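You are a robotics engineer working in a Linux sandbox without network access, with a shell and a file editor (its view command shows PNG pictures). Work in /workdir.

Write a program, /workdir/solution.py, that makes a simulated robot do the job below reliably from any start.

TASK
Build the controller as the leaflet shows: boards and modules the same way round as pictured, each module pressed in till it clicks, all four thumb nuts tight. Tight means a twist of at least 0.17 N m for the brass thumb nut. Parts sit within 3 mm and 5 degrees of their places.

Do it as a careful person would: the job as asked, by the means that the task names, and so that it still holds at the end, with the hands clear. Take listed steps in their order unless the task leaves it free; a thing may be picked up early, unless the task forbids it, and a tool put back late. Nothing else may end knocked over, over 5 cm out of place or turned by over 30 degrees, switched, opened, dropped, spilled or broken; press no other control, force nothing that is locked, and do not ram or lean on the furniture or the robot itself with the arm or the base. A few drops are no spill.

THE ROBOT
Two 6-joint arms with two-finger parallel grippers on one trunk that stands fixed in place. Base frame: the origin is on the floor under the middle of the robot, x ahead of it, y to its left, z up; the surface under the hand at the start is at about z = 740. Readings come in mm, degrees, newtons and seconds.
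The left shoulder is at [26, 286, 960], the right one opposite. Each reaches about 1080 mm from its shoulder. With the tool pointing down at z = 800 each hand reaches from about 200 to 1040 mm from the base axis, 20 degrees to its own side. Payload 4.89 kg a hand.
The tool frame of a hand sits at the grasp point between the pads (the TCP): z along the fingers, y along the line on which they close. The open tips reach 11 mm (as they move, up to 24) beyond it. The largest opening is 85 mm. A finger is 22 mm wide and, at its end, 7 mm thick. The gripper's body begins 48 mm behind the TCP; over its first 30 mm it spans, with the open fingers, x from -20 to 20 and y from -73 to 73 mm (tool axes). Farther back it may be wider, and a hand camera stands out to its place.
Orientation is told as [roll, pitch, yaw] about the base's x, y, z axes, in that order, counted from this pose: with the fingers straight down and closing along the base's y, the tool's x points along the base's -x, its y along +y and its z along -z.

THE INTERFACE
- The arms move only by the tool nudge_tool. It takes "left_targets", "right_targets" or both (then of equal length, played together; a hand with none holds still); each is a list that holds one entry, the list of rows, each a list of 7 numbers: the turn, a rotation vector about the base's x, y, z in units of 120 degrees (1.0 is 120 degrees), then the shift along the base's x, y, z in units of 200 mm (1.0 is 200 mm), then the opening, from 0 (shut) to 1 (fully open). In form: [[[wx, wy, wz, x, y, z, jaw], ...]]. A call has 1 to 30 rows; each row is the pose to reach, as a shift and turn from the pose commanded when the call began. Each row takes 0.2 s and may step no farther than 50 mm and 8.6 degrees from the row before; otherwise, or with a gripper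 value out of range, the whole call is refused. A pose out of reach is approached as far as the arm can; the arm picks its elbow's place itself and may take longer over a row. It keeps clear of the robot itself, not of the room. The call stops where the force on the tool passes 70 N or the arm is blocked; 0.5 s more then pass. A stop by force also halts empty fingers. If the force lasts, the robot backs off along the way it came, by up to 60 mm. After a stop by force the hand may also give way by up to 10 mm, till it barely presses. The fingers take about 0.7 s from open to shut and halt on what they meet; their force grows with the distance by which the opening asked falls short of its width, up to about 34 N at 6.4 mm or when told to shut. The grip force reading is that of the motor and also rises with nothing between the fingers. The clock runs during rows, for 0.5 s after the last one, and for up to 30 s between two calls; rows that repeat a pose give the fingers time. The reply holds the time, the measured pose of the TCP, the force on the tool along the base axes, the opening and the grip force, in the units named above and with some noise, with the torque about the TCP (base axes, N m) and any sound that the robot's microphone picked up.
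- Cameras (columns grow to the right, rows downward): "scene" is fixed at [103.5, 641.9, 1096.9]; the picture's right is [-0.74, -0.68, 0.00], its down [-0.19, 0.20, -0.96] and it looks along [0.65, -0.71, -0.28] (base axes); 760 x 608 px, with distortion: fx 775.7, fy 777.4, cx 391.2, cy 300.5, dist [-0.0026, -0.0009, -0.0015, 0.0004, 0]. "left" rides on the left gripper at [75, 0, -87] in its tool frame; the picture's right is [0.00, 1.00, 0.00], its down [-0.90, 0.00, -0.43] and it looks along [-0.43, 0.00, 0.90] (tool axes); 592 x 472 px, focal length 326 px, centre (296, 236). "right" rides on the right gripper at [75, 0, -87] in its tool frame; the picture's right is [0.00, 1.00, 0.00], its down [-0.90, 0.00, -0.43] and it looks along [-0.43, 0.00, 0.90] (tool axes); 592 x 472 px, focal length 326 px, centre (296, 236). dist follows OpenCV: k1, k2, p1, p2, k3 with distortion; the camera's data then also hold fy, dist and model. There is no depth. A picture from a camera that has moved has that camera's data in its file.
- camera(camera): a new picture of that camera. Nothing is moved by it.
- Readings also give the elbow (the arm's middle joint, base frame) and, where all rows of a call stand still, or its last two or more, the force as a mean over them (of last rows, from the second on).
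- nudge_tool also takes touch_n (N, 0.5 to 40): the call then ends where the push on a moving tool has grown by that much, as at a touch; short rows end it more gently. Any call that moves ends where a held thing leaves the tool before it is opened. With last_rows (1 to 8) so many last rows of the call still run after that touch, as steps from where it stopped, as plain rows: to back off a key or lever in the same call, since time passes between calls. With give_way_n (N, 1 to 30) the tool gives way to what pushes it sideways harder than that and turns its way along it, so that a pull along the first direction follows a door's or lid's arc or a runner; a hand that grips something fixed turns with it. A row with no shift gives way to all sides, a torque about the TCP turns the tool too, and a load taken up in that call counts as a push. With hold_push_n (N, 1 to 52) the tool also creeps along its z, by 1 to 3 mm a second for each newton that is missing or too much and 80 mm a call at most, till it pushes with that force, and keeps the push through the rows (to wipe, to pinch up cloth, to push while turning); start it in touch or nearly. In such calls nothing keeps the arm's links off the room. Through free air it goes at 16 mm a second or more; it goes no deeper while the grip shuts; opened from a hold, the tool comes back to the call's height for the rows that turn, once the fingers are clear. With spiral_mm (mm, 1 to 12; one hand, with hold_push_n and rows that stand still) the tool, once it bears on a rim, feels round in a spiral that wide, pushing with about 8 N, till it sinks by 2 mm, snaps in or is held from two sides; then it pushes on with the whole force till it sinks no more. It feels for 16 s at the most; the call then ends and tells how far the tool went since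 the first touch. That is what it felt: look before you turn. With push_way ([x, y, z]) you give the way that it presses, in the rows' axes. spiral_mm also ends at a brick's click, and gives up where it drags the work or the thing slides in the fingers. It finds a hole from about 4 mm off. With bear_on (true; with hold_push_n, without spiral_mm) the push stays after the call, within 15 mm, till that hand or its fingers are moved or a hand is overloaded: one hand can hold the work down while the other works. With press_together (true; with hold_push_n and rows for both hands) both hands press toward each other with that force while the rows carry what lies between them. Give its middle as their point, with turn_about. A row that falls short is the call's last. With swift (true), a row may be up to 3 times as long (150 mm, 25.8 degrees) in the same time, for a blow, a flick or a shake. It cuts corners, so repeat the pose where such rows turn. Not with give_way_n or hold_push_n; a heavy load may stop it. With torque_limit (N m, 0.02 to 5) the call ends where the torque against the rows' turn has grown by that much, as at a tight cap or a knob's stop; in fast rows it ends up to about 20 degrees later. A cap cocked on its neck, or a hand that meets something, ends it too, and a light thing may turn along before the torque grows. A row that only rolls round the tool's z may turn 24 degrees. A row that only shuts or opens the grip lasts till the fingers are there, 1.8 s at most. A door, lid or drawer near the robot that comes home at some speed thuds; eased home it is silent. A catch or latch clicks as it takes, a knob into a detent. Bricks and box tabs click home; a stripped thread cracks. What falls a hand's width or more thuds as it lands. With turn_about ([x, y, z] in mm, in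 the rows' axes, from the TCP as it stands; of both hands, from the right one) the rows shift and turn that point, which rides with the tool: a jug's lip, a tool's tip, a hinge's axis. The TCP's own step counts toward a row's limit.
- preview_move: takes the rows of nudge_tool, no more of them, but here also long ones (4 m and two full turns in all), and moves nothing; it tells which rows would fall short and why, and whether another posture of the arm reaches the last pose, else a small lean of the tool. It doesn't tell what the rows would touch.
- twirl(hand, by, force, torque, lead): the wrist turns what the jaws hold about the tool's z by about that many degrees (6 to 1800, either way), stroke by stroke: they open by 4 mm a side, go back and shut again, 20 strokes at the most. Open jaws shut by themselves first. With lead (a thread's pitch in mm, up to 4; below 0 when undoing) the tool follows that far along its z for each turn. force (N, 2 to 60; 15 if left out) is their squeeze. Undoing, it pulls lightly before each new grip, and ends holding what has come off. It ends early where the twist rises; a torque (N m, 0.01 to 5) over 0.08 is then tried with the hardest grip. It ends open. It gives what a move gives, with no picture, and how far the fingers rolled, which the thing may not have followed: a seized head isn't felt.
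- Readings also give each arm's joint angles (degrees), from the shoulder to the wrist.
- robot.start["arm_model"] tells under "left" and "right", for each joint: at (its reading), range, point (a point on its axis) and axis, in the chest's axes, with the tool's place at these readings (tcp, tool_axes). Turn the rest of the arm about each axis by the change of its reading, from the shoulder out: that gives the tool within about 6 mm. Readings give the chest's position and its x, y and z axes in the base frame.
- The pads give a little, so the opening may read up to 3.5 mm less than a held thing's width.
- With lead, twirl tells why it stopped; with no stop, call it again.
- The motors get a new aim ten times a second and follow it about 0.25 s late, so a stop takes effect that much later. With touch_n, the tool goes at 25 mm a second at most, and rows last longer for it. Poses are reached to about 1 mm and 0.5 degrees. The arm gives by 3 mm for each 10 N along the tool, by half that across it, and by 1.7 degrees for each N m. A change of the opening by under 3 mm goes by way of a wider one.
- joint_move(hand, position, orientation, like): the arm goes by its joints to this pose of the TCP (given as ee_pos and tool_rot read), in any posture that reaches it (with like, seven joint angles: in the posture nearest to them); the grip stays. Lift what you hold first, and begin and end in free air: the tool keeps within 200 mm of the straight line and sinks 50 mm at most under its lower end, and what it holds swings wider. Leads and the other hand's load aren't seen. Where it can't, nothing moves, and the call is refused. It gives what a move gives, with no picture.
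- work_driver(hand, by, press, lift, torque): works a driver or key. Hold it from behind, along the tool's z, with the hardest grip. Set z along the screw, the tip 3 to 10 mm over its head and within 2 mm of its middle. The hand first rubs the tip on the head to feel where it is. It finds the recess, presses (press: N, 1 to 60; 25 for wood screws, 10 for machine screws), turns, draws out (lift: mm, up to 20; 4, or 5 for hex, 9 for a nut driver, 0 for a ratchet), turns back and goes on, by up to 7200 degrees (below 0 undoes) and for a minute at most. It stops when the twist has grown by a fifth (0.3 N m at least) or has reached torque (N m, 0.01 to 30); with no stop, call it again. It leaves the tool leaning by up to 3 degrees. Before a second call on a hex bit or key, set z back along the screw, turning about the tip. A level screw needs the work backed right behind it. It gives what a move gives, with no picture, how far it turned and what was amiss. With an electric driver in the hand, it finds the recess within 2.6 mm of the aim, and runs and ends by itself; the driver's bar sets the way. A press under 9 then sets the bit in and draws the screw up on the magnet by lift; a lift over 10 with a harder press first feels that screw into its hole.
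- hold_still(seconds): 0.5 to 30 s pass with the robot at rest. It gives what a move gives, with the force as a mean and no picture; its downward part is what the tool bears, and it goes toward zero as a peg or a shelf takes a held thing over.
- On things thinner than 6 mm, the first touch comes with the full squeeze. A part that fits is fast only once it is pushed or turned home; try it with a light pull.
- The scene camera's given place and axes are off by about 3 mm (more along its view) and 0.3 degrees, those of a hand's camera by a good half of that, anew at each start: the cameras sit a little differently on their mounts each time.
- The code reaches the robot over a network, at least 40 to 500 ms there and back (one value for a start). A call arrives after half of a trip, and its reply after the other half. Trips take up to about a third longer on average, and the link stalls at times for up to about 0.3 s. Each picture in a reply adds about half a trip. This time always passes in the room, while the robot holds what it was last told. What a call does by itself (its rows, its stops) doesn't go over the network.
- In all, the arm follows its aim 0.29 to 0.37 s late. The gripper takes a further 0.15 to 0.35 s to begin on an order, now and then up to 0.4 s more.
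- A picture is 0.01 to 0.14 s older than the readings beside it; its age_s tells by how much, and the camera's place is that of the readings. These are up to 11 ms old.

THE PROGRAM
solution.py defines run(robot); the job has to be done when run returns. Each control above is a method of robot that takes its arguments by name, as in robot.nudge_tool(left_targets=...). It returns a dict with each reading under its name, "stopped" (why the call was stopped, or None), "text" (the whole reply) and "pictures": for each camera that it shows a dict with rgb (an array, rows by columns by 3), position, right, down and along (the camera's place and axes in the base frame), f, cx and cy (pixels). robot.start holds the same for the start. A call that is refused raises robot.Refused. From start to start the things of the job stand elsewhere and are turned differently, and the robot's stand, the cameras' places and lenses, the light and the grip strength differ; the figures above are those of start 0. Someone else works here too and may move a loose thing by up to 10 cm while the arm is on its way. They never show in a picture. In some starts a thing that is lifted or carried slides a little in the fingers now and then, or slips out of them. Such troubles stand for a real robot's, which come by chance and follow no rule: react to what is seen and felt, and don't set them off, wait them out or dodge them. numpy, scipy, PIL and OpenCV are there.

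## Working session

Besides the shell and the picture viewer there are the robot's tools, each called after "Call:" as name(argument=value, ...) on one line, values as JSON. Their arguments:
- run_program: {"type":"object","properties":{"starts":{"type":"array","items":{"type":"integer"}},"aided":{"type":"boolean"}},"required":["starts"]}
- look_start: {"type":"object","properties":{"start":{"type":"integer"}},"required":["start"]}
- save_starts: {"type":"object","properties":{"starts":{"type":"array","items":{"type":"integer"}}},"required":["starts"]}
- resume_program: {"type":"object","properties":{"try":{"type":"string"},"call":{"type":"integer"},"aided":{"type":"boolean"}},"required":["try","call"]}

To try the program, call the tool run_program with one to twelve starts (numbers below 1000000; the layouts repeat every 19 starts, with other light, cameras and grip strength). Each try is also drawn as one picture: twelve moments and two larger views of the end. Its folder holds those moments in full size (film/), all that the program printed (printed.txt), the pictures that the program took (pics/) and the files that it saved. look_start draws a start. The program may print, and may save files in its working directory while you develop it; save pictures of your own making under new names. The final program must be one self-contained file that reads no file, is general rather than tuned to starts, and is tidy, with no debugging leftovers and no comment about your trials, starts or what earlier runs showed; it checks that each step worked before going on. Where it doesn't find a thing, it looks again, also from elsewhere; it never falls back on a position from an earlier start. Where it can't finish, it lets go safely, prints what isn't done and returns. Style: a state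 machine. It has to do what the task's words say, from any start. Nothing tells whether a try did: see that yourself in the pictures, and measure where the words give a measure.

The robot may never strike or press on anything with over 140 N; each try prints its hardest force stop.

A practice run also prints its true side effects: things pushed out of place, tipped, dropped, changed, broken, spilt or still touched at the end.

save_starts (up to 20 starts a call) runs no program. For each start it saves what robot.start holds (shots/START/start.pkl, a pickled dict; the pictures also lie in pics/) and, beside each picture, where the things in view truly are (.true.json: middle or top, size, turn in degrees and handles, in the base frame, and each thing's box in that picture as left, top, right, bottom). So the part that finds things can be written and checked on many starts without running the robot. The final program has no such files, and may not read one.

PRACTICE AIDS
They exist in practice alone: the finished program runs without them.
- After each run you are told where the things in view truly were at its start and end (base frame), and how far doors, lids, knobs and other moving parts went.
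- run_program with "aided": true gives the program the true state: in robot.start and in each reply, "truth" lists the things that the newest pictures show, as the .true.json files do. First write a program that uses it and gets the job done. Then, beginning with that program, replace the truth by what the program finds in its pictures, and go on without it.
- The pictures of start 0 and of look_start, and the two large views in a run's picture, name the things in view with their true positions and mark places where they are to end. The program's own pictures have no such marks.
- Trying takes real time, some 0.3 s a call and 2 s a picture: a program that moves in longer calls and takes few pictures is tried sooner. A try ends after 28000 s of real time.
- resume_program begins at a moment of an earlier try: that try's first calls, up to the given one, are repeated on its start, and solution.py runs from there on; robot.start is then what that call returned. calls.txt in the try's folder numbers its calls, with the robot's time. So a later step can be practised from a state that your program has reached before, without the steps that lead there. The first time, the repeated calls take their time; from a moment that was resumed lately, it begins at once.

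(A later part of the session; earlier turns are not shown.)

```bash
cd /workdir && cat src/40_arm.py src/50_bench.py
```

```text
# ---------------------------------------------------------------------------
# The arms
# ---------------------------------------------------------------------------

TOOL_DOWN = np.diag([-1.0, 1.0, -1.0])
CAMERA_PLACE = np.array([75.0, 0.0, -87.0])
CAMERA_AXES = np.array([[0.0, 1.0, 0.0], [-0.903, 0.0, -0.43], [-0.43, 0.0, 0.903]]).T
WIDE_OPEN = 85.0
MAX_ROWS = 30
WRIST_LIMIT = 166.0
# How far the arm gives for each newton that it presses down with.
ARM_GIVE = 0.48


class Trouble(Exception):
    """A step did not go as planned."""


class NoWay(Trouble):
    """An arm cannot get to where it is wanted."""


def tool_axes(yaw, pitch=0.0):
    """A pitch above 0 lifts the fingers toward the camera's side, so that the camera looks steeper."""
    return turn(Z, yaw) @ turn(Y, pitch) @ TOOL_DOWN


def tip_reach(opening):
    """How far the fingertips stand beyond the TCP; the fingers swing on links."""
    return np.sqrt(57.15 ** 2 - (opening / 2 - 5.3) ** 2) - 32.4


def hand_boxes(opening):
    """The hand as boxes (low and high corner) in the tool frame, the fingers first."""
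    half, tip = opening / 2, tip_reach(opening)
    boxes = []
    for x, inner, outer, back, front in ((11, half, half + 7, tip - 38, tip),
                                         (9, half, half + 13, tip - 38, tip - 6),
                                         (15, half - 4, half + 32, tip - 52, tip - 37),
                                         (20, min(half, 22) - 4, 74, -80, tip - 52)):
        boxes += [((-x, inner, back), (x, outer, front)), ((-x, -outer, back), (x, -inner, front))]
    boxes += [((-56, -43, -200), (39, 43, -80)), ((35, -16, -120), (99, 16, -81))]
    return np.array(boxes, float)


def hand_in_view(tool, opening):
    """What the camera sees of its own hand."""
    half, tip = opening / 2, tip_reach(opening)
    prisms = [box('black', width, outer - inner, back, front, y=side * (inner + outer) / 2)
              for width, inner, outer, back, front in ((22, half, half + 7, tip - 38, tip),
                                                       (15, half, half + 13, tip - 38, tip - 8),
                                                       (28, half - 1, half + 26, tip - 52, tip - 38),
                                                       (38, 0.6 * half + 2, 74, -75, tip - 52))
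              for side in (-1, 1)]
    return Thing('hand', tool, Shape(*prisms, box('black', 36, 80, -80, -55), spacing=200))


def box_corners(boxes):
    return np.concatenate([boxes[:, ends, [0, 1, 2]] for ends in itertools.product((0, 1), repeat=3)])


def box_distance(boxes, points):
    """The least distance from the boxes to any of the points, up to 30."""
    points = points[((points > boxes[:, 0].min(0) - 30) & (points < boxes[:, 1].max(0) + 30)).all(1)].T
    outside = np.maximum(boxes[:, 0, :, None] - points, points - boxes[:, 1, :, None]).clip(0)
    return np.sqrt((outside ** 2).sum(1).min(initial=900))


def backed_off(tool, distance):
    return shifted(tool, -distance * tool[:3, 2])


class Arm:
    """One arm: its reach, its moves, its readings and its camera."""

    def __init__(self, robot, side):
        self.robot, self.side = robot, side
        self.reply = robot.start
        self.aim = self.tool
        self.jaw = min(self.opening, WIDE_OPEN)
        self.mount_error = np.eye(4)
        self.sounds = ''
        self.load, self.hold = None, None
        model = robot.start['arm_model'][side]
        point, axis = np.array(model['point']), np.array(model['axis'])
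        self.shoulder = point[0] + robot.start['chest position']
        self.upper_arm = np.linalg.norm(np.cross(point[3] - point[1], axis[1]))
        self.forearm = np.linalg.norm(point[4] - point[3])
        self.wrist_aside = (point[5] - point[0]) @ axis[1]
        self.wrist_ahead = abs((point[6] - point[5]) @ axis[5])
        self.hand_length = abs((model['tcp'] - point[5]) @ axis[6])

    def reading(self, name):
        return np.array(self.reply[f'{self.side}_{name}'], float)

    @property
    def tool(self):
        turned = Rotation.from_euler('xyz', self.reading('tool_rot'), degrees=True).as_matrix()
        return pose(self.reading('ee_pos'), turned @ TOOL_DOWN)

    @property
    def opening(self):
        return float(self.reading('gripper_width'))

    @property
    def force(self):
        return self.reading('mean force' if f'{self.side}_mean force' in self.reply else 'ft_force')

    def posture(self, tool):
        """The elbow and wrist joints and the last joint's angle for a pose; None if out of reach."""
        along = tool[:3, 2]
        wrist = tool[:3, 3] - self.hand_length * along - self.shoulder
        radius = np.hypot(*wrist[:2])
        if radius < 270:
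            return None
        bearing = np.arctan2(wrist[1], wrist[0]) - np.arcsin(self.wrist_aside / radius)
        lateral = np.array([-np.sin(bearing), np.cos(bearing), 0])
        outward = unit(np.cross(along, lateral))
        middle = wrist - self.wrist_ahead * outward
        inner = middle - self.wrist_aside * lateral
        span = np.linalg.norm(inner)
        if not 170 < span < self.upper_arm + self.forearm - 9 or abs(along @ lateral) > 0.9:
            return None
        forward = (span ** 2 + self.upper_arm ** 2 - self.forearm ** 2) / (2 * span)
        elbow = unit(inner) * forward + unit(np.cross(inner, lateral)) * np.sqrt(self.upper_arm ** 2 - forward ** 2)
        roll = np.degrees(np.arctan2(tool[:3, 1] @ outward, -tool[:3, 0] @ outward))
        return np.array([elbow, inner, middle, wrist]) + self.shoulder, roll

    def line(self, start, end, step=48.0):
        """Poses from one to the other, rolling the way round that the wrist allows."""
        swing = turn_onto(start[:3, 2], end[:3, 2])
        roll = turn_vector((swing @ start[:3, :3]).T @ end[:3, :3])[2]
        postures = self.posture(start), self.posture(end)
        if None not in postures:
            roll += 360 * round((postures[1][1] - postures[0][1] - roll) / 360)
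        swing, shift = turn_vector(swing), end[:3, 3] - start[:3, 3]
        count = int(max(np.linalg.norm(shift) / step, np.hypot(np.linalg.norm(swing), roll) / 8.3)) + 1
        return [pose(start[:3, 3] + shift * k, turn(swing, k) @ start[:3, :3] @ turn(Z, roll * k))
                for k in np.arange(1, count + 1) / count]

    def path(self, frames):
        return [frame for leg in zip(frames, frames[1:]) if max(gap(*leg)) > 0.1 for frame in self.line(*leg)]

    def play(self, steps, **options):
        """Run (pose, opening) steps. Gives why they were cut short, or None."""
        for first in range(0, len(steps), MAX_ROWS):
            batch = steps[first:first + MAX_ROWS]
            rows = [np.r_[turn_vector(frame[:3, :3] @ self.aim[:3, :3].T) / 120,
                          (frame[:3, 3] - self.aim[:3, 3]) / 200,
                          np.clip(opening / WIDE_OPEN, 0, 1)].tolist() for frame, opening in batch]
            self.reply = self.robot.nudge_tool(**{f'{self.side}_targets': [rows]}, **options)
            self.aim, self.jaw = batch[-1]
            self.sounds += str(self.reply.get('heard', ''))
            reason = self.reply['stopped'] or ('out of reach' if 'out of reach' in self.reply['text'] else None)
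            if reason or 'hold_push_n' in options:
                self.aim = self.tool
            if reason:
                return reason
        return None

    def move(self, target, opening=None, step=48.0, dwell=0, **options):
        """Go to the pose in a straight line. Gives why it was cut short, or None."""
        frames = self.line(self.aim, target, step) + [target] * dwell
        return self.play([(frame, self.jaw if opening is None else opening) for frame in frames], **options)

    def push(self, force):
        """Aim lower, by no more than the arm gives, till it presses down with that force."""
        for _ in range(6):
            missing = force - self.force[2]
            if missing < 2.5:
                break
            self.move(shifted(self.aim, -Z * ARM_GIVE * missing), step=2, dwell=2)

    def feel_for_hole(self, force):
        self.move(at_height(self.aim, self.tool[2, 3]))
        self.play([(self.aim, self.jaw)] * 2, hold_push_n=force, spiral_mm=3)

    def set_jaws(self, opening):
        self.play([(self.aim, opening)])

    def holds(self, width):
        return self.opening > width - 5

    def twirl(self, **options):
        self.reply = self.robot.twirl(hand=self.side, **options)
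        self.aim, self.jaw = self.tool, self.opening
        return self.reply

    def settle(self, target):
        """Go to the pose and make up for what the arm misses it by."""
        self.move(target, dwell=1)
        for _ in range(4):
            distance, angle = gap(self.tool, target)
            if distance < 0.4 and angle < 0.2:
                break
            self.move(pose(self.aim[:3, 3] + 0.8 * (target - self.tool)[:3, 3],
                           turn(turn_vector(target[:3, :3] @ self.tool[:3, :3].T), 0.8) @ self.aim[:3, :3]), dwell=1)

    def look(self):
        if self.load:
            self.load.pose = self.tool @ self.hold
        picture = self.robot.camera(camera=self.side)['pictures'][self.side]
        return View(picture, hand_in_view(self.tool, self.opening), self.mount_error)


# ---------------------------------------------------------------------------
# The bench: what lies where, and where an arm can go without touching it
# ---------------------------------------------------------------------------

TABLE_HEIGHT = 740.0
# Kinds that share a key paint are told apart in one search. The large things go first.
SEARCH_GROUPS = (('leaflet',), ('base',), ('tray',), ('power board',), ('logic board',), ('radio',), ('plug',),
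                 ('driver', 'spacer'), ('relay',), ('fuse', 'nut'), ('processor',))
MAP_CELL = 3
# The room left to the walls ahead, on the left and on the right. The side wall has a sill.
TOWARD_WALLS = np.array([X, Y, -Y]).T
HAND_TO_WALL = np.array([12, 12, 72])
JOINT_TO_WALL = 58


class Bench:

    def __init__(self, arms):
        self.arms, self.things, self.fitted = arms, [], []
        self.table = TABLE_HEIGHT
        self.walls = np.array([np.inf, np.inf, np.inf])
        self.bare = np.zeros((0, 3))

    def all(self, kind):
        return [thing for thing in self.things if thing.kind == kind]

    def loose(self, kind):
        return [thing for thing in self.all(kind) if thing not in self.fitted]

    def besides(self, *left_out):
        return [thing for thing in self.things if thing not in left_out]

    def forget(self, thing):
        self.things = self.besides(thing)

    def lacking(self, kind):
        return max(1, sum(step[0] == kind for step in STEPS)) - len(self.all(kind))

    def search(self, views, kinds=tuple(SHAPES)):
        """Look in the views for those of the kinds that are not all known."""
        for group in SEARCH_GROUPS:
            if any(self.lacking(kind) > 0 for kind in group if kind in kinds):
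                found = find({kind: self.lacking(kind) for kind in group}, views, self.things, self.table)
                self.things += [thing for thing in found if (thing.middle @ TOWARD_WALLS < self.walls).all()]

    def update(self, views, kinds=()):
        """Forget the loose parts that are no longer where they were, and look for them and for these kinds."""
        kinds = list(kinds)
        for thing in self.besides(*self.fitted, *[arm.load for arm in self.arms]):
            if thing.kind not in FIXTURES:
                match = Match(thing, views[-2:], self.besides(thing))
                if match.looks > 0.6 and match.paints < 0.3 and match.edges < 0.55:
                    self.forget(thing)
                    kinds.append(thing.kind)
        self.search(views, kinds)

    def measure(self, part, views):
        """Tell anew what lies at a part's place, and how. Gives that part, or None if it is gone."""
        self.forget(part)
        self.update(views, [part.kind])
        for thing in self.loose(part.kind):
            if np.linalg.norm(thing.middle - part.middle) < 15:
                steady(thing, views, self.besides(thing), self.table)
                if Match(thing, views[-1:], self.besides(thing)).confirms:
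                    return thing
                self.forget(thing)
        self.search(views[-1:], [part.kind])
        return None

    def locate(self, support, views, arm):
        """Follow the controller by its top board, then measure the support itself. Gives the support's move."""
        before, top = support.pose, [thing for thing in self.fitted if thing.shape.large][-1]
        seen, match = self.refitted(top, views)
        if match.looks > 0.05 and match.edges < 0.5:
            views = [self.look_at(arm, top.middle + 60 * way, 330) for way in (X, -X)]
            found = find({top.kind: 1}, views, self.besides(*self.fitted), top.pose[2, 3])
            if not found:
                raise Trouble('the controller is not to be seen')
            seen.pose = at_height(pose(found[0].pose[:3, 3], turn(Z, heading(found[0].pose))), top.pose[2, 3])
            fit(seen, views, STANDING, self.besides(*self.fitted), WIDE_SEARCH)
        if match.looks > 0.05:
            move = seen.pose @ inverse(top.pose)
            for thing in self.fitted:
                thing.pose = move @ thing.pose
        if support is not top:
            seen, match = self.refitted(support, views)
            if match.looks > 0.05 and match.edges > 0.65 and gap(seen.pose, support.pose)[0] < 2.5:
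                support.pose = seen.pose
        return support.pose @ inverse(before)

    def refitted(self, thing, views, slack=STANDING):
        """A copy of the thing fitted to the views, and how well the last of them bears it out."""
        seen, others = Thing(thing.kind, thing.pose), self.besides(thing)
        fit(seen, views, slack, others)
        return seen, Match(seen, views[-1:], others)

    def map_table(self, views):
        """Find where the wood grain shows: it ends at the walls, and parts can be set down on it."""
        cells = np.mgrid[200:1400:MAP_CELL, -900:900:MAP_CELL, 0:1][..., 0].transpose(1, 2, 0) + Z * self.table
        seen, grained = np.zeros((2, *cells.shape[:2]))
        for view in views:
            pixels = view.project(cells).astype(np.float32)
            open_view = view.free & ~view.silhouette([(thing, thing.shape.prisms[0]) for thing in self.things], 4)
            shown, wood, light = (cv2.remap(np.float32(image), pixels, None, cv2.INTER_LINEAR) for image in (
                open_view, view.paints[..., PAINTS.index('wood')], np.log(view.rgb.mean(2).clip(0.05))))
            grain = np.abs(cv2.GaussianBlur(light, (0, 0), 1) - cv2.GaussianBlur(light, (0, 0), 2)) > 0.004
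            seen += shown
            grained += shown * wood * (cv2.blur(np.float32(grain), (11, 11)) > 0.5)
        share = grained / seen.clip(1)
        evidence = share - 0.5 * seen.clip(0, 1)
        ahead, across = evidence.sum(1), evidence.sum(0)
        self.walls = np.array([cells[ahead.cumsum().argmax(), 0, 0], cells[0, across.cumsum().argmax(), 1],
                               -cells[0, ::-1][across[::-1].cumsum().argmax(), 1]])
        if across.cumsum().max() - across.sum() < 500:
            self.walls[1] = np.inf
        bare = cv2.erode(np.uint8(cv2.blur(share, (5, 5)) > 0.4), np.ones((27, 27)), borderValue=0) > 0
        self.bare = cells[::10, ::10][bare[::10, ::10]]

    def cloud(self, *left_out):
        return np.vstack([np.zeros((0, 3))] + [apply(thing.pose, thing.shape.cloud) for thing in self.besides(*left_out)])

    def clearance(self, arm, tool, boxes, cloud):
        """How far the hand stays from the cloud; below 0 if the arm cannot or must not be there."""
        posture = arm.posture(tool)
        if posture is None or abs(posture[1]) > WRIST_LIMIT:
            return -1.0
        joints, corners = posture[0][1:], apply(tool, box_corners(boxes))
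        low = joints[:, 2:] < self.table + 255
        other = next(other for other in self.arms if other is not arm)
        if ((corners @ TOWARD_WALLS + HAND_TO_WALL > self.walls).any()
                or (joints @ TOWARD_WALLS + JOINT_TO_WALL + low * HAND_TO_WALL > self.walls).any()
                or joints[:, 2].min() < self.table + 90 or corners[:, 2].min() < self.table + 0.7
                or np.linalg.norm((np.r_[joints, corners] - self.parking(other)[:3, 3])[:, :2], axis=1).min() < 150):
            return -1.0
        tall = cloud[cloud[:, 2] > joints[:, 2].min() - 70]
        if np.linalg.norm(tall[:, None] - joints, axis=2).min(initial=np.inf) < 70:
            return -1.0
        return box_distance(boxes, apply(inverse(tool), cloud))

    def bulk(self, arm, opening):
        """The hand and its load as boxes in the tool frame."""
        if not arm.load:
            return hand_boxes(opening)
        corners = apply(arm.hold, arm.load.shape.corners)
        return np.r_[hand_boxes(arm.opening), [[corners.min(0), corners.max(0)]]]

    def route(self, arm, goal, opening):
        """The way up from the arm's pose and the way down to the goal, with a low, free crossing between."""
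        boxes, cloud = self.bulk(arm, max(opening, arm.opening)), self.cloud(arm.load)
        hanging = -min((box_corners(boxes) @ frame[2, :3]).min() for frame in (arm.aim, goal))

        def is_free(frames, least, bulk):
            return all(self.clearance(arm, frame, bulk, cloud) >= least
                       for leg in zip(frames, frames[1:]) for frame in arm.line(*leg, step=15)[::-1])

        def ways_up(end, level, bulk):
            least = np.clip(0.7 * self.clearance(arm, end, bulk, cloud), -1, 12)
            inward = -unit(end[:3, 3] * [1, 1, 0]) * ramp(end[0, 3], 400, 700)
            for pull in (0, 50, 120, 220):
                top = at_height(shifted(end, pull * inward), max(end[2, 3], level))
                ways = [end, top], [end, backed_off(end, 30), top], [end, shifted(end, 0.6 * pull * inward), top]
                if self.clearance(arm, top, boxes, cloud) >= 5:
                    yield from [way for way in ways if is_free(way, least, bulk)][:1]

        for least, height in itertools.product((12, 5), (70, 90, 112, 160)):
            level = self.table + height + hanging
            for out, back in itertools.product(ways_up(arm.aim, level, self.bulk(arm, arm.opening)),
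                                               ways_up(goal, level, self.bulk(arm, opening))):
                if is_free([out[-1], back[-1]], least, boxes):
                    return out, back[::-1]
        return None

    def viewpoints(self, arm, point, distance, like=None, unlike=None):
        """Poses from which the camera sees the point, those turned like one pose first.

        With unlike, a camera's place, they see it from another side than that camera.
        """
        like = arm.aim if like is None else like
        boxes, cloud, ranked = self.bulk(arm, WIDE_OPEN), self.cloud(arm.load), []
        spots = ((0, -0.2), (0, -0.45), (-0.4, -0.25), (0.4, -0.25), (-0.65, -0.2), (0.65, -0.2), (0, 0.05))
        if arm.load:
            load = Thing(arm.load.kind, arm.hold)
            spots = [spot for spot in spots if not load.hides(
                CAMERA_PLACE, CAMERA_PLACE + 300 * (np.r_[spot, 1] + 0.12 * np.array([X, Y, -X, -Y])) @ CAMERA_AXES.T).any()]
        for yaw, pitch, spot, stretch in itertools.product(range(-180, 180, 30), (0, 15, -20), spots, (1, 1.3)):
            axes = tool_axes(heading(like @ pose(axes=TOOL_DOWN)) + yaw, pitch)
            sight = axes @ CAMERA_AXES @ unit(np.r_[spot, 1])
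            tool = pose(point - sight * distance * stretch - axes @ CAMERA_PLACE, axes)
            cost = gap(tool, like)[1] + 50 * np.hypot(spot[0], spot[1] + 0.2) + 200 * stretch + 80 * sight[2]
            if unlike is not None:
                cost += 4 * max(0, 35 - np.degrees(np.arccos(np.clip(sight @ unit(point - unlike), -1, 1))))
            ranked.append((cost, tool))
        for _, tool in sorted(ranked, key=lambda entry: entry[0]):
            hidden = any(leaflet.hides(apply(tool, CAMERA_PLACE), point[None]) for leaflet in self.all('leaflet'))
            if not hidden and self.clearance(arm, tool, boxes, cloud) > 18:
                yield tool

    def go(self, arm, goal, opening=WIDE_OPEN):
        """Move to the goal. Empty jaws take their new opening on the way across."""
        opening = arm.jaw if arm.load else opening
        route = self.route(arm, goal, opening)
        if route is None:
            raise NoWay(f'there is no free way for the {arm.side} arm')
        up, down = route
        reason = arm.play([(frame, arm.jaw) for frame in arm.path(up)]
                          + [(frame, opening) for frame in arm.path(up[-1:] + down) + [goal]])
        if reason:
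            raise Trouble(reason)

    def look_at(self, arm, point, distance, opening=WIDE_OPEN, **wishes):
        for tool in itertools.islice(self.viewpoints(arm, point, distance, **wishes), 0, 12, 3):
            with contextlib.suppress(NoWay):
                self.go(arm, tool, opening)
                return arm.look()
        raise NoWay(f'the {arm.side} arm has no place to look from')

    def nearest_arm(self, point):
        return min(self.arms, key=lambda arm: np.linalg.norm(arm.shoulder + 70 * Y - point))

    def parking(self, arm):
        return pose(arm.shoulder * [1, 0.8, 1] + [320, 0, 90], TOOL_DOWN)

    def make_way_for(self, arm):
        for other in self.arms:
            if other is not arm and gap(other.aim, self.parking(other))[0] > 10:
                self.go(other, self.parking(other), 30)
```

```bash
cd /workdir && cat src/60_plan.py src/70_builder.py
```

```text
# ---------------------------------------------------------------------------
# Planning how a part gets from where it lies to where it belongs
# ---------------------------------------------------------------------------

HOVER = 38.0
RELEASE_PLAY = 8.0
# A nut is set on with the wrist wound back, so that the first stroke takes the thread.
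NUT_START_ROLL = -140.0


class Plan:
    """How an arm takes a part from its start to a goal. The grasp is the tool's pose in the part's frame."""

    def __init__(self, cost, arm, part, start, goal, grasp, width, opening, final):
        self.cost, self.arm, self.part, self.start, self.goal, self.final = cost, arm, part, start, goal, final
        self.grasp, self.width, self.opening = grasp, width, opening
        self.pick = start @ grasp
        self.hover = backed_off(self.pick, 2 * HOVER if part.shape.large else HOVER)


def repeats(kind):
    """The moves after which a part is the same again."""
    return [pose(axes=turn(Z, angle)) for angle in range(0, 360, max(30, REPEATS.get(kind, 360)))]


def readings_of(part):
    """The poses that a part may equally be said to have. A lying spacer has no top end."""
    poses = [part.pose]
    if part.kind == 'spacer' and tilt(part.pose) > 45:
        poses.append(turned_about(part.pose, part.middle, turn(part.pose[:3, 0], 180)))
    return [where @ repeat for where in poses for repeat in repeats(part.kind)]


def grasps(grips, pitches, bites=((6, 0),)):
    """Tool poses in the part's frame, as (cost, pose, width). A bite: how deep and how far aside the pads lie."""
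    for (rank, (axis, width, tips)), flip, pitch, (depth, aside) in itertools.product(
            enumerate(grips), (0, 180), pitches, bites):
        axes = tool_axes(90 * axis[0] + flip, pitch)
        yield (2.0 * rank + 0.5 * (6 - depth) + 0.2 * abs(aside),
               pose(tips + 6 * Z + axes @ [aside, 0, depth - tip_reach(width)], axes), width)


def body_grips(part):
    """Grips across the whole of a part, which suit it whichever way it lies."""
    if part.kind == 'spacer':
        return GRIPS['spacer']
    return [(axis, axis @ part.shape.size, part.shape.middle - 4 * Z) for axis in (X, Y)]


def awkwardness(bench, arm, tool, width, opening, cloud, roll=0.0):
    """What it costs to have the hand there with the jaws between these openings; infinite if it cannot be."""
    boxes = np.r_[hand_boxes(width)[:2], hand_boxes(opening)]
    fingers = bench.clearance(arm, tool, boxes, cloud)
    if fingers < 1 or bench.clearance(arm, backed_off(tool, HOVER + 10), boxes, cloud) < 1:
        return np.inf
    body = min(box_distance(boxes[-4:], apply(inverse(tool), cloud)),
               apply(tool, box_corners(boxes[-4:]))[:, 2].min() - bench.table)
    winding = abs(arm.posture(tool)[1] - roll)
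    return np.inf if body < 8 else 12 / fingers + 40 / body + (winding / (40 if roll else 110)) ** 2


def plans(bench, part, options, goals, final=False):
    """All ways to take the part to one of the goals with one of the grasps."""
    cloud = bench.cloud(part)
    roll = NUT_START_ROLL if final and part.kind == 'nut' else 0.0
    for (cost, grasp, width), arm in itertools.product(options, bench.arms):
        picks = [(awkwardness(bench, arm, start @ grasp, width, width + play, cloud) + 30 / play
                  + np.dot(gap(start @ grasp, arm.aim), (1 / 250, 1 / 80)), width + play, start)
                 for start in readings_of(part) for play in (14, 7)]
        picking, opening, start = min(picks, key=lambda pick: pick[0])
        if picking < np.inf:
            for goal in goals:
                placing = awkwardness(bench, arm, goal @ grasp, width, width + RELEASE_PLAY, cloud, roll)
                if placing < np.inf and arm.posture(at_height(goal @ grasp, bench.table + 150)):
                    yield Plan(cost + picking + placing, arm, part, start, goal, grasp, width, opening, final)


def spare_places(bench, part, up):
    """Poses on the bare table between the arms, with that axis of the part pointing up."""
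    cloud = bench.cloud(part)[::4, :2]
    spots = [spot for spot in bench.bare if np.linalg.norm(cloud - spot[:2], axis=1).min() > 45 + part.shape.radius]
    between = np.mean([bench.parking(arm)[:3, 3] for arm in bench.arms], axis=0) + 120 * X
    height = bench.table - (part.shape.corners @ up).min()
    return [at_height(pose(spot, turn(Z, yaw) @ turn_onto(up, Z)), height) for yaw in range(0, 360, 30)
            for spot in sorted(spots, key=lambda spot: np.linalg.norm(spot - between))[:9:4]]


def choices(bench, part, seat):
    """Lists of plans, each worse than the one before: straight to the seat, then by way of the table."""
    grips, seats = GRIPS[part.kind], [seat @ repeat for repeat in repeats(part.kind)]
    leaning = tilt(part.pose)
    upright = leaning < (40 if part.shape.large else 8)
    any_grasp = [] if part.shape.large else list(
        grasps(body_grips(part), range(-180, 180, 18), ((6, 0), (3, -7.5), (3, 7.5))))
    yield upright and plans(bench, part, grasps(grips, (0,)), seats, True)
    yield upright and part.kind != 'nut' and plans(bench, part, grasps(grips, (-18, 18)), seats, True)
    yield leaning < 45 and plans(bench, part, grasps(grips, (0, -18, 18, -36, 36)), spare_places(bench, part, Z))
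    yield plans(bench, part, any_grasp, spare_places(bench, part, Z if leaning < 135 else X))
    yield plans(bench, part, any_grasp, spare_places(bench, part, part.upmost_axis))


def best_plan(bench, parts, seat, spoilt):
    """The easiest way to bring one of the parts to the seat, or else to a better place on the table.

    Spoilt are tool poses at which a grasp has failed.
    """
    for rank in zip(*[choices(bench, part, seat) for part in parts]):
        found = list(itertools.chain(*filter(None, rank)))
        if found:
            return min(found, key=lambda plan: plan.cost + sum(
                6 * (np.array(gap(plan.pick, tool)) < 8).all() for tool in spoilt))
    return None


# ---------------------------------------------------------------------------
# The state machine
# ---------------------------------------------------------------------------

OVERVIEWS = {'left': np.array([520.0, 120.0, 1080.0]), 'right': np.array([520.0, -330.0, 1080.0])}
CALIBRATION_TURNS = ((120, 15), (60, 0), (0, -20), (0, 15), (-65, 15), (-130, 0))
PRESS_FORCE = 17.0
NUT_PITCH = 0.8
NUT_TORQUE = 0.25
MAX_SETBACKS = 12


class Builder:
    """Each state is a method that does its work, checks it, and gives the next state."""

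    def __init__(self, robot):
        self.robot = robot
        self.bench = Bench([Arm(robot, 'left'), Arm(robot, 'right')])
        self.uncalibrated = list(self.bench.arms)
        self.steps = list(STEPS)
        self.plan = None
        self.last_seen = None
        self.spoilt = []
        self.setbacks = self.misses = self.sweeps = 0

    def run(self):
        state = self.decide
        while state:
            try:
                state = state()
            except (Trouble, self.robot.Refused) as trouble:
                print(f'Setback in {state.__name__}: {trouble}')
                self.setbacks += 1
                state = None if self.setbacks > MAX_SETBACKS + 3 else self.recover
        print('Not done: ' + ', '.join(step[0] for step in self.steps) if self.steps else 'The controller is built.')

    @property
    def kind(self):
        return self.steps[0][0]

    @property
    def support(self):
        return self.bench.all(self.steps[0][1])[0]

    @property
    def seat(self):
        return self.support.pose @ pose(self.steps[0][2])

    @property
    def entry(self):
        """How far above its seat the part meets the socket's rim or the stud's tip."""
        return (STUD_TIP if self.support.kind == 'base' else SOCKET_RIM) - self.steps[0][2][2]

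    @property
    def arm(self):
        return self.plan.arm

    @property
    def height(self):
        """How far the held part is above its goal."""
        return (self.arm.tool @ self.arm.hold - self.plan.goal)[2, 3]

    def holding_at(self, height):
        """The tool's pose that holds the part so far above its goal."""
        return shifted(self.plan.goal, height * Z) @ inverse(self.arm.hold)

    def decide(self):
        if self.setbacks > MAX_SETBACKS or not self.steps:
            return self.finish
        if not self.bench.fitted:
            return self.survey
        if self.uncalibrated:
            return self.calibrate
        if self.plan and self.arm.load:
            return self.carry
        if self.last_seen is not None:
            return self.look_nearby
        return self.approach if self.sweeps and self.bench.loose(self.kind) else self.sweep

    def survey(self):
        """From high up, find the base, what stands in the way, and the walls."""
        bench, views = self.bench, []
        for offset in ((0, 0, 0), (-50, 90, -20), (60, -50, -50)):
            for arm, pitch in itertools.product(bench.arms, (5, -25)):
                arm.move(pose(OVERVIEWS[arm.side] + offset, tool_axes(0, pitch)), opening=WIDE_OPEN, dwell=1)
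                views.append(arm.look())
            bench.search(views, FIXTURES)
            if bench.all('base') and bench.all('leaflet'):
                break
        if not bench.all('base'):
            raise Trouble('the base is not to be seen')
        bench.map_table(views)
        bench.search(views, ('power board', 'logic board'))
        bench.fitted = bench.all('base')
        return self.decide

    def calibrate(self):
        """Seen from several sides, the base tells how a camera sits on its hand."""
        bench, arm, base, views = self.bench, self.uncalibrated[0], self.bench.fitted[0], []
        bench.make_way_for(arm)
        for yaw, pitch in CALIBRATION_TURNS:
            like = pose(axes=tool_axes(yaw * np.sign(arm.shoulder[1]), pitch))
            views.append(bench.look_at(arm, base.pose[:3, 3] + 15 * Z, 225, like=like))
        fit(base, views, LEVEL, search=(16, 12, 10))
        fit(base, views, LEVEL, search=WIDE_SEARCH, calibrate=True)
        if abs(base.pose[2, 3] - bench.table) < 2.5:
            base.pose = at_height(base.pose, bench.table)
            fit(base, views, STANDING, search=FINE_SEARCH, calibrate=True)
        if min(Match(base, [view]).edges for view in views) < 0.6:
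            arm.mount_error[:] = np.eye(4)
            bench.forget(bench.fitted.pop())
            raise Trouble('the views of the base do not agree')
        bench.table = base.pose[2, 3]
        self.uncalibrated.remove(arm)
        return self.decide

    def sweep(self):
        """Look over the whole table for the parts that are lacking, each time from other places."""
        bench = self.bench
        stagger, distance = ((0, 330), (0.5, 280), (0.25, 240), (0.75, 300))[self.sweeps % 4]
        self.sweeps += 1
        rows = np.arange(250 - 140 * stagger - bench.walls[2], 450, 0.85 * distance)
        columns = np.arange(bench.walls[0] - 160 + 100 * stagger, 380 - 100 * stagger, -0.6 * distance)
        views = []
        for index, y in enumerate(rows):
            arm = bench.nearest_arm(Y * y)
            bench.make_way_for(arm)
            for x in columns[::1 if index % 2 else -1]:
                like = pose(axes=tool_axes(-80 * stagger * np.sign(arm.shoulder[1]), 8))
                with contextlib.suppress(NoWay):
                    views.append(bench.look_at(arm, np.array([x, y, bench.table]), distance, like=like))
        bench.search(views)
        if not bench.loose(self.kind):
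            raise Trouble(f'no {self.kind} is to be seen')
        return self.decide

    def look_nearby(self):
        """Look from two sides for a part that has left its place or the hand."""
        bench, point, views = self.bench, self.last_seen * [1, 1, 0] + self.bench.table * Z, []
        arm, self.last_seen = bench.nearest_arm(point), None
        bench.make_way_for(arm)
        for distance in (300, 240):
            other_eye = views[0].camera[:3, 3] if views else None
            views.append(bench.look_at(arm, point, distance, unlike=other_eye))
        bench.update(views, [self.kind])
        return self.decide

    def approach(self):
        """Choose a part and a grasp, go there, and measure the part from two sides."""
        bench = self.bench
        plan = self.plan = self.choose(bench.loose(self.kind))
        bench.make_way_for(plan.arm)
        views = [bench.look_at(plan.arm, plan.part.middle, 170 + plan.part.shape.radius, plan.opening,
                               like=plan.hover, unlike=apply(plan.hover, CAMERA_PLACE))]
        bench.update(views)
        if plan.part in bench.things:
            bench.go(plan.arm, plan.hover, plan.opening)
            views.append(plan.arm.look())
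            part = bench.measure(plan.part, views)
            if part:
                self.plan = self.choose([part])
                if self.arm is not plan.arm or (np.array(gap(self.plan.hover, plan.hover)) > (25, 35)).any():
                    raise Trouble(f'the {self.kind} lies otherwise than it seemed')
                return self.grasp
        if bench.lacking(self.kind):
            self.last_seen = plan.part.middle
        raise Trouble(f'the {self.kind} is no longer where it was')

    def choose(self, parts):
        """The best plan for one of the parts. Where there is none, they are to be looked at again."""
        plan = best_plan(self.bench, parts, self.seat, self.spoilt)
        if plan is None:
            self.lose(parts[0])
            raise Trouble(f'no hand can get at the {self.kind}')
        return plan

    def lose(self, part):
        self.bench.forget(part)
        self.last_seen = part.middle

    def grasp(self):
        plan, arm = self.plan, self.arm
        arm.jaw = plan.opening
        arm.settle(backed_off(plan.pick, HOVER - 10))
        arm.move(backed_off(arm.aim, 10 - HOVER), step=5, dwell=1, touch_n=5)
        self.spoilt.append(plan.pick)
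        if gap(arm.tool, plan.pick)[0] > 3:
            raise Trouble('the fingers met something on their way down')
        arm.set_jaws(0)
        if not -4 < arm.opening - plan.width < 2:
            raise Trouble(f'the fingers did not shut on the {self.kind}')
        self.spoilt.pop()
        missed_by = (inverse(arm.tool) @ plan.pick)[:3, 3] * [1, 0, 1]
        arm.load, arm.hold = plan.part, shifted(inverse(plan.grasp), missed_by)
        self.misses = 0
        reason = arm.move(backed_off(arm.aim, HOVER), step=20)
        if reason:
            raise Trouble(reason)
        return self.carry

    def carry(self):
        """Bring the part over its goal, and measure the goal and how the part lies in the hand."""
        bench, plan, arm = self.bench, self.plan, self.arm
        if not plan.final:
            bench.go(arm, self.holding_at(20))
            self.measure_hold(arm.look())
            return self.set_down
        above = self.holding_at(self.entry + 25)
        between = (self.support.pose + plan.goal)[:3, 3] / 2
        views = [bench.look_at(arm, between, 280 if plan.part.shape.large else 240, like=above)]
        self.follow_controller(views)
        bench.go(arm, self.holding_at(self.entry + 25))
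        views.append(arm.look())
        self.measure_hold(views[-1])
        if self.follow_controller(views) > 4:
            raise Trouble('the controller has moved')
        arm.settle(self.holding_at(self.entry + 4))
        if self.support.kind != 'base':
            return self.press_in
        return self.start_nut if self.kind == 'nut' else self.slide_on

    def measure_hold(self, view):
        arm, part = self.arm, self.arm.load
        if not arm.holds(self.plan.width):
            raise Trouble(f'the {self.kind} has left the hand')
        held, tried = part.pose, []
        slack = BOARD_IN_HAND if part.shape.large else PART_IN_HAND
        for slid in (0, 4, 8):
            part.pose = shifted(held, -slid * Z)
            fit(part, [view], slack, pivot=backed_off(arm.tool, -18))
            tried.append((Match(part, [view]).edges - 0.01 * slid, part.pose))
        part.pose = max(tried, key=lambda entry: entry[0])[1]
        if part.shape.large or (np.array(gap(held, part.pose)) > (2.5, 4)).any():
            arm.hold = inverse(arm.tool) @ part.pose

    def follow_controller(self, views):
        """Find the controller in the views and keep the goal on it. Gives how far the goal has moved."""
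        before = self.plan.goal
        self.plan.goal = self.bench.locate(self.support, views, self.arm) @ before
        return gap(before, self.plan.goal)[0]

    def press_in(self):
        """Push the module into its socket till it clicks."""
        arm = self.arm
        arm.sounds = ''
        arm.push(PRESS_FORCE)
        if 'snap' not in arm.sounds and self.height > self.entry / 2:
            arm.feel_for_hole(PRESS_FORCE)
        if 'snap' not in arm.sounds and self.height < self.entry - 1.5:
            arm.push(1.6 * PRESS_FORCE)
        if 'snap' not in arm.sounds:
            self.miss(f'the {self.kind} did not click into its socket')
        return self.release

    def slide_on(self):
        """Ease a board or a spacer over the tips of the studs, and lower it till it rests."""
        arm = self.arm
        arm.move(shifted(arm.aim, -9 * Z), step=1.5, dwell=2)
        if arm.force[2] > 4:
            arm.feel_for_hole(8)
        for _ in range(3):
            if 1.5 < self.height < self.entry - 2:
                arm.move(shifted(arm.aim, -Z * (self.height + 3)), step=5, touch_n=10)
        if self.height > 3.5:
            self.miss(f'the {self.kind} did not go down the studs')
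        return self.release

    def start_nut(self):
        """Set the nut on its stud and take the thread with one long stroke."""
        arm = self.arm
        arm.move(shifted(arm.aim, -7 * Z), step=1.5, dwell=2)
        arm.push(6)
        if self.height > self.entry - 0.3 and self.misses < 2:
            self.miss('the nut did not sink onto its stud')
        axis = (arm.aim @ arm.hold)[:3, 3]
        stroke = np.arange(8, min(290, WRIST_LIMIT - arm.posture(arm.aim)[1]), 8)
        reason = arm.play([(shifted(turned_about(arm.aim, axis, turn(Z, -angle)), -Z * NUT_PITCH * angle / 360), 0)
                           for angle in stroke], torque_limit=0.15)
        if reason:
            raise Trouble(reason)
        return self.release

    def miss(self, what):
        self.misses += 1
        self.arm.move(at_height(self.arm.aim, self.holding_at(self.entry + 25)[2, 3]), step=15)
        raise Trouble(what)

    def set_down(self):
        """Put the part on the table, to take it anew from there."""
        self.arm.settle(self.holding_at(6))
        self.arm.move(shifted(self.arm.aim, -16 * Z), step=2, touch_n=3)
        return self.release

    def release(self):
        arm, plan = self.arm, self.plan
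        plan.part.pose = arm.tool @ arm.hold
        arm.move(at_height(arm.aim, arm.tool[2, 3]))
        arm.set_jaws(plan.width + RELEASE_PLAY)
        arm.load = None
        arm.move(backed_off(arm.aim, HOVER), step=20, dwell=1)
        return self.check if plan.final else self.decide

    def check(self):
        """See that the part sits where it belongs."""
        bench, part = self.bench, self.plan.part
        if part.shape.large:
            view = bench.look_at(self.arm, part.middle, 240)
        else:
            view = self.arm.look()
        part.pose = at_height(self.plan.goal, (part.pose if self.kind == 'nut' else self.seat)[2, 3])
        if not part.shape.large:
            self.follow_controller([view])
        seen, match = bench.refitted(part, [view])
        part.pose = seen.pose
        if not match.confirms or np.linalg.norm((part.pose - self.seat)[:2, 3]) > 3:
            self.lose(part)
            raise Trouble(f'the {self.kind} is not at its place')
        bench.fitted.append(part)
        return self.tighten if self.kind == 'nut' else self.tick_off

    def tighten(self):
        """Run the nut down its stud till the twist has risen to the torque."""
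        arm, nut = self.arm, self.plan.part
        arm.jaw = self.plan.width + RELEASE_PLAY + 2
        axes = tool_axes(heading(arm.aim @ pose(axes=TOOL_DOWN)) + arm.posture(arm.aim)[1] + 60)
        arm.move(pose(arm.aim[:3, 3], axes))
        for _ in range(6):
            arm.settle(pose(apply(nut.pose, self.plan.grasp[:3, 3]), axes))
            reply = arm.twirl(by=1080, torque=NUT_TORQUE, lead=NUT_PITCH)
            sunk = NUT_PITCH * reply['fingers rolled'] / 360
            nut.pose = at_height(nut.pose, max(nut.pose[2, 3] - sunk, self.seat[2, 3]))
            if 'torque' in str(reply['stopped']):
                arm.move(backed_off(arm.aim, HOVER), step=20)
                return self.tick_off
        raise Trouble('the nut does not get tight')

    def tick_off(self):
        self.steps.pop(0)
        self.setbacks, self.spoilt = 0, []
        return self.decide

    def recover(self):
        """Get the hand free, and note a part that has slipped out of it."""
        if self.plan:
            arm = self.arm
            if arm.load:
                arm.set_jaws(0)
                if not arm.holds(self.plan.width):
                    self.bench.forget(arm.load)
                    arm.load, self.last_seen = None, arm.tool[:3, 3]
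            elif arm.jaw == 0:
                arm.set_jaws(max(arm.opening + RELEASE_PLAY, self.plan.opening))
            if not arm.load and arm.tool[2, 3] < self.bench.table + 100:
                arm.move(backed_off(arm.tool, HOVER), step=20)
        return self.decide

    def finish(self):
        """Put back what is still held, and take the hands away."""
        if self.plan and self.arm.load:
            self.plan.goal, self.plan.final = self.plan.start, False
            return self.carry
        for arm in self.bench.arms:
            self.bench.make_way_for(arm)
        return None


def run(robot):
    cv2.setNumThreads(1)
    Builder(robot).run()
```

```bash
cd /workdir && cat dev/rp.py && cat dev/ed.py && cat dev/sum.py && cat dev/tfind.py && ls runs shots
```

```text
"""offline replay helpers: r=Run('009_start0'); b=r.builder(callno); v=r.view(n,b)"""
from dev.geo import *
from dev.data import load_src
import sys,time
SRC=load_src();exec(compile(open('/workdir/dev/tail.py').read(),'/workdir/dev/tail.py','exec'),SRC);SRC.pop('print');globals().update(SRC);cv2.setNumThreads(1)
COL=np.array([(255,0,0),(0,0,255),(0,170,0),(170,0,200),(255,255,0),(255,120,0),(0,0,0),(200,255,255),(130,130,150),(255,150,200),(0,255,255),(150,110,70)])
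def labels(v):
    p=v.paints.astype(np.float32)*np.r_[[1]*7,.9,.95,.8,1.5,.9];im=np.where(p.max(2)[...,None]>.4,COL[p.argmax(2)],255);im[~v.free]//=2;return im
def draw(v,things,k=1):
    im=up(v.raw.copy(),k)
    for t in things:
        i,_=t.shape.edges(apply(inverse(t.pose),v.camera[:3,3]));P=apply(t.pose,t.shape.points[i]);uv=((v.project(P[v.shows(P,[o for o in things if o is not t])])+.5)*k).astype(int)
        im[uv[:,1],uv[:,0]]=(0,255,255)
        if t.shape.large or k>2: im[uv[:,1]+1,uv[:,0]]=im[uv[:,1],uv[:,0]+1]=(255,0,255)
    return im
def zoom(v,t,r=40,k=4,things=None):
    u=(v.project(t.middle if hasattr(t,'middle') else np.array(t,float))*k).clip(0,v.size*k-1);return cv2.getRectSubPix(draw(v,things if things is not None else [t],k),(2*r*k,2*r*k),(round(u[0])+.5,round(u[1])+.5))
def fmt(t): return f'{t.kind} {t.middle.round(1)} h{heading(t.pose):.0f} t{tilt(t.pose):.0f}'
def fm(m): return f'({m.paints:.2f},{m.edges:.2f},looks {m.looks:.2f},q {m.quality:.2f},s {m.score:.0f},{m.good})'
class Run:
    class Refused(Exception): pass
    def __init__(s,name):
        s.dir=sorted(glob.glob(f'/workdir/runs/{name}' if '_' in str(name) else f'/workdir/runs/*_start{name}'))[-1];s.d=pickle.load(open(s.dir+'/rec.pkl','rb'));s.start=s.d['start'];s.calls={c[0]:c for c in s.d['calls']};s.n=0
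        s.files=dict(zip(sorted(s.d['looks']),sorted([f for f in glob.glob(s.dir+'/pics/*.png') if int(f.split('/')[-1].split('_')[0])>0],key=lambda f:int(f.split('/')[-1].split('_')[0]))[-len(s.d['looks']):]))
    def pic(s,n):
        f=s.files[n];p=json.load(open(f[:-3]+'json'));p['rgb']=cv2.imread(f)[...,::-1].copy();return p
    def _next(s,name,k):
        s.n+=1;c=s.calls[s.n];assert c[1]==name,(s.n,c[1],name);r=dict(c[3])
        if name=='camera': r['pictures']={k['camera']:s.pic(s.n)}
        return r
    def nudge_tool(s,**k): return s._next('nudge_tool',k)
    def camera(s,**k): return s._next('camera',k)
    def twirl(s,**k): return s._next('twirl',k)
    def snap(s,n,name=None): return [x for x in s.d['snaps'] if x[0]<=n and (name is None or x[1]==name)][-1]
    def builder(s,n,name=None):
        m,name,blob=s.snap(n,name);b=Builder(s);SRC['_restore'](b,blob);s.n=m;b.at=name
        for a in b.bench.arms: a.reply=([c[3] for c in s.d['calls'] if c[0]<=m and 'time' in c[3]] or [s.start])[-1]
        s.b=b;return b
    def view(s,n):
        side,tool,op=s.d['looks'][n];p=s.pic(n);v=View(p,hand_in_view(tool,op),[a for a in s.b.bench.arms if a.side==side][0].mount_error);v.raw=p['rgb'];v.n=n;return v
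    def views(s,a,b): return [s.view(n) for n in sorted(s.d['looks']) if a<=n<=b]
    def truth(s,n): return [(t['name'],t['centre'],t['yaw'],t['tilt']) for t in s.calls[n][3].get('truth',[])]
import glob
def sub(f,a,b,n=1):
    f=glob.glob(f'/workdir/src/{f}*')[0] if f[0].isdigit() else f
    s=open(f).read(); assert s.count(a)==1 or (n==0 and a in s),(f,s.count(a),a); open(f,'w').write(s.replace(a,b))
def between(f,a,b,new):
    """replace from the start of a up to (not including) b"""
    f=glob.glob(f'/workdir/src/{f}*')[0] if f[0].isdigit() else f
    s=open(f).read(); assert s.count(a)==1,(f,s.count(a),a); i=s.index(a); j=s.index(b,i+1) if b else len(s); open(f,'w').write(s[:i]+new+s[j:])
import glob,re,sys
for f in sorted(glob.glob(f'/workdir/runs/{sys.argv[1]}*/trace.txt'),key=lambda f:int(f.split('start')[1].split('/')[0])):
    L=open(f).read().split('\n');out=[];last=None
    for i,l in enumerate(L):
        if 'TROUBLE' in l or 'REFUSED' in l or 'Error' in l:
            t=re.sub(r'stopped in row \d+ \(\w+ hand\): |; the comm.*|!! TROUBLE |the ','',l.strip());k=re.sub(r'#\d+','',t)
            if k==last: out[-1]+='+'
            else: out.append(t[:110])
            last=k
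    s=int(f.split('start')[1].split('/')[0])
    print(f'{s} (L{s%19})',L[-2][:60],'spirals',sum('SPIRAL' in l for l in L),'via table',sum('set_down #' in l for l in L),'\n    '*bool(out)+'; '.join(out[:14]))
from dev.vis import *
cv2.setNumThreads(1)
def true_list(s,L):
    T=json.load(open(f'shots/{s}/pics/000_scene.true.json'))['things']
    return T+[t for t in things(L) if not any(o['name']==t['name'] and np.linalg.norm(np.subtract(o['centre'],t['centre']))<6 for o in T)]
def one(s):
    L=log(s);mt=pickle.load(open('dev/fitted.pkl','rb'))[s][0];t0=time.process_time()
    if 'raw' in sys.argv: mt={k:np.zeros(6) for k in mt}
    vs=[mkview(l,mt) for l in L if l['tag'] in('over','survey')];known=[];tm=[]
    for kinds in (['leaflet'],['base'],['tray'],['power board'],['logic board'],['radio'],['plug'],['driver','spacer'],['relay'],['fuse','nut'],['processor']):
        t1=time.process_time();known+=find({k:dict(plug=2,driver=2,spacer=4,nut=4).get(k,1) for k in kinds},vs[:2] if kinds[0] in('leaflet','base') else vs,known,740);tm.append(round(time.process_time()-t1,1))
    out=[f'{s}: {time.process_time()-t0:.0f}s '+' '.join(f'{k.kind}{k.pose[:3,3].round()} {heading(k.pose):.0f} ({k.match.paints:.2f},{k.match.edges:.2f})' for k in known if k.kind in('leaflet','tray'))];left=[k for k in known if k.kind not in('leaflet','tray')];st=[];nuts=0
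    for t in true_list(s,L):
        kind=KIND[t['name']];c=[k for k in left if k.kind==kind and np.linalg.norm((k.middle-t['centre'])[:2])<10]
        if not c: out.append(f'   MISSED {kind} {t["centre"]} {t["tilt"]}');continue
        k=c[0];left.remove(k);e=k.middle-t['centre'];ey=wrap(heading(k.pose)-t['yaw'],{'fuse':180,'spacer':1,'nut':1}.get(kind,360));nuts+=kind=='nut'
        st.append((kind,k.match.paints,k.match.edges))
        if np.linalg.norm(e[:2])>2.5 or abs(e[2])>5 or abs(ey)>8 or abs(tilt(k.pose)-t['tilt'])>7: out.append(f'   off {kind} {e.round(1)} yaw {ey:.0f} tilt {tilt(k.pose):.0f}/{t["tilt"]} ({k.match.paints:.2f},{k.match.edges:.2f}) {k.match.looks:.1f}')
    for k in left:
        if k.kind=='nut' and nuts+sum(o.kind=='nut' for o in left)==4 and tilt(k.pose)<8: continue
        out.append(f'   extra {k.kind} {k.middle.round()} tilt {tilt(k.pose):.0f} ({k.match.paints:.2f},{k.match.edges:.2f}) {k.match.looks:.1f}')
    if sum(o.kind=='nut' for o in known)!=4: out.append('   NUTS %d'%sum(o.kind=='nut' for o in known))
    save(f'f{s}',grid([draw(v,known) for v in vs[1:]],3))
    return '\n'.join(out),st,tm
if __name__=='__main__':
    import multiprocessing as mp
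    S=[int(a) for a in sys.argv[1:] if a.isdigit()] or sorted(LOGS);ST=[];TM=[]
    for o,st,tm in mp.Pool(2).imap(one,S): print(o,flush=True);ST+=st;TM.append(tm)
    print(np.mean(TM,0).round(1))
    for k in SHAPES:
        a=np.array([x[1:] for x in ST if x[0]==k])
        if len(a): print(k,len(a),np.percentile(a,[0,10,50],axis=0).T.round(2).tolist())
runs:
002_start0
003_start0
004_start0
005_start0
006_start0
007_start14
007_start17
007_start4
007_start8
008_start1
008_start10
008_start12
008_start13
008_start15
008_start16
008_start18
008_start2
008_start3
008_start5
008_start6
008_start7
009_start0
010_start0
011_start0
011_start1
011_start17
011_start2
011_start3
011_start4
011_start6
011_start8
012_start0
012_start17
012_start4
012_start8

shots:
0
1
10
11
12
13
14
15
16
17
18
2
3
4
5
6
7
8
9
```

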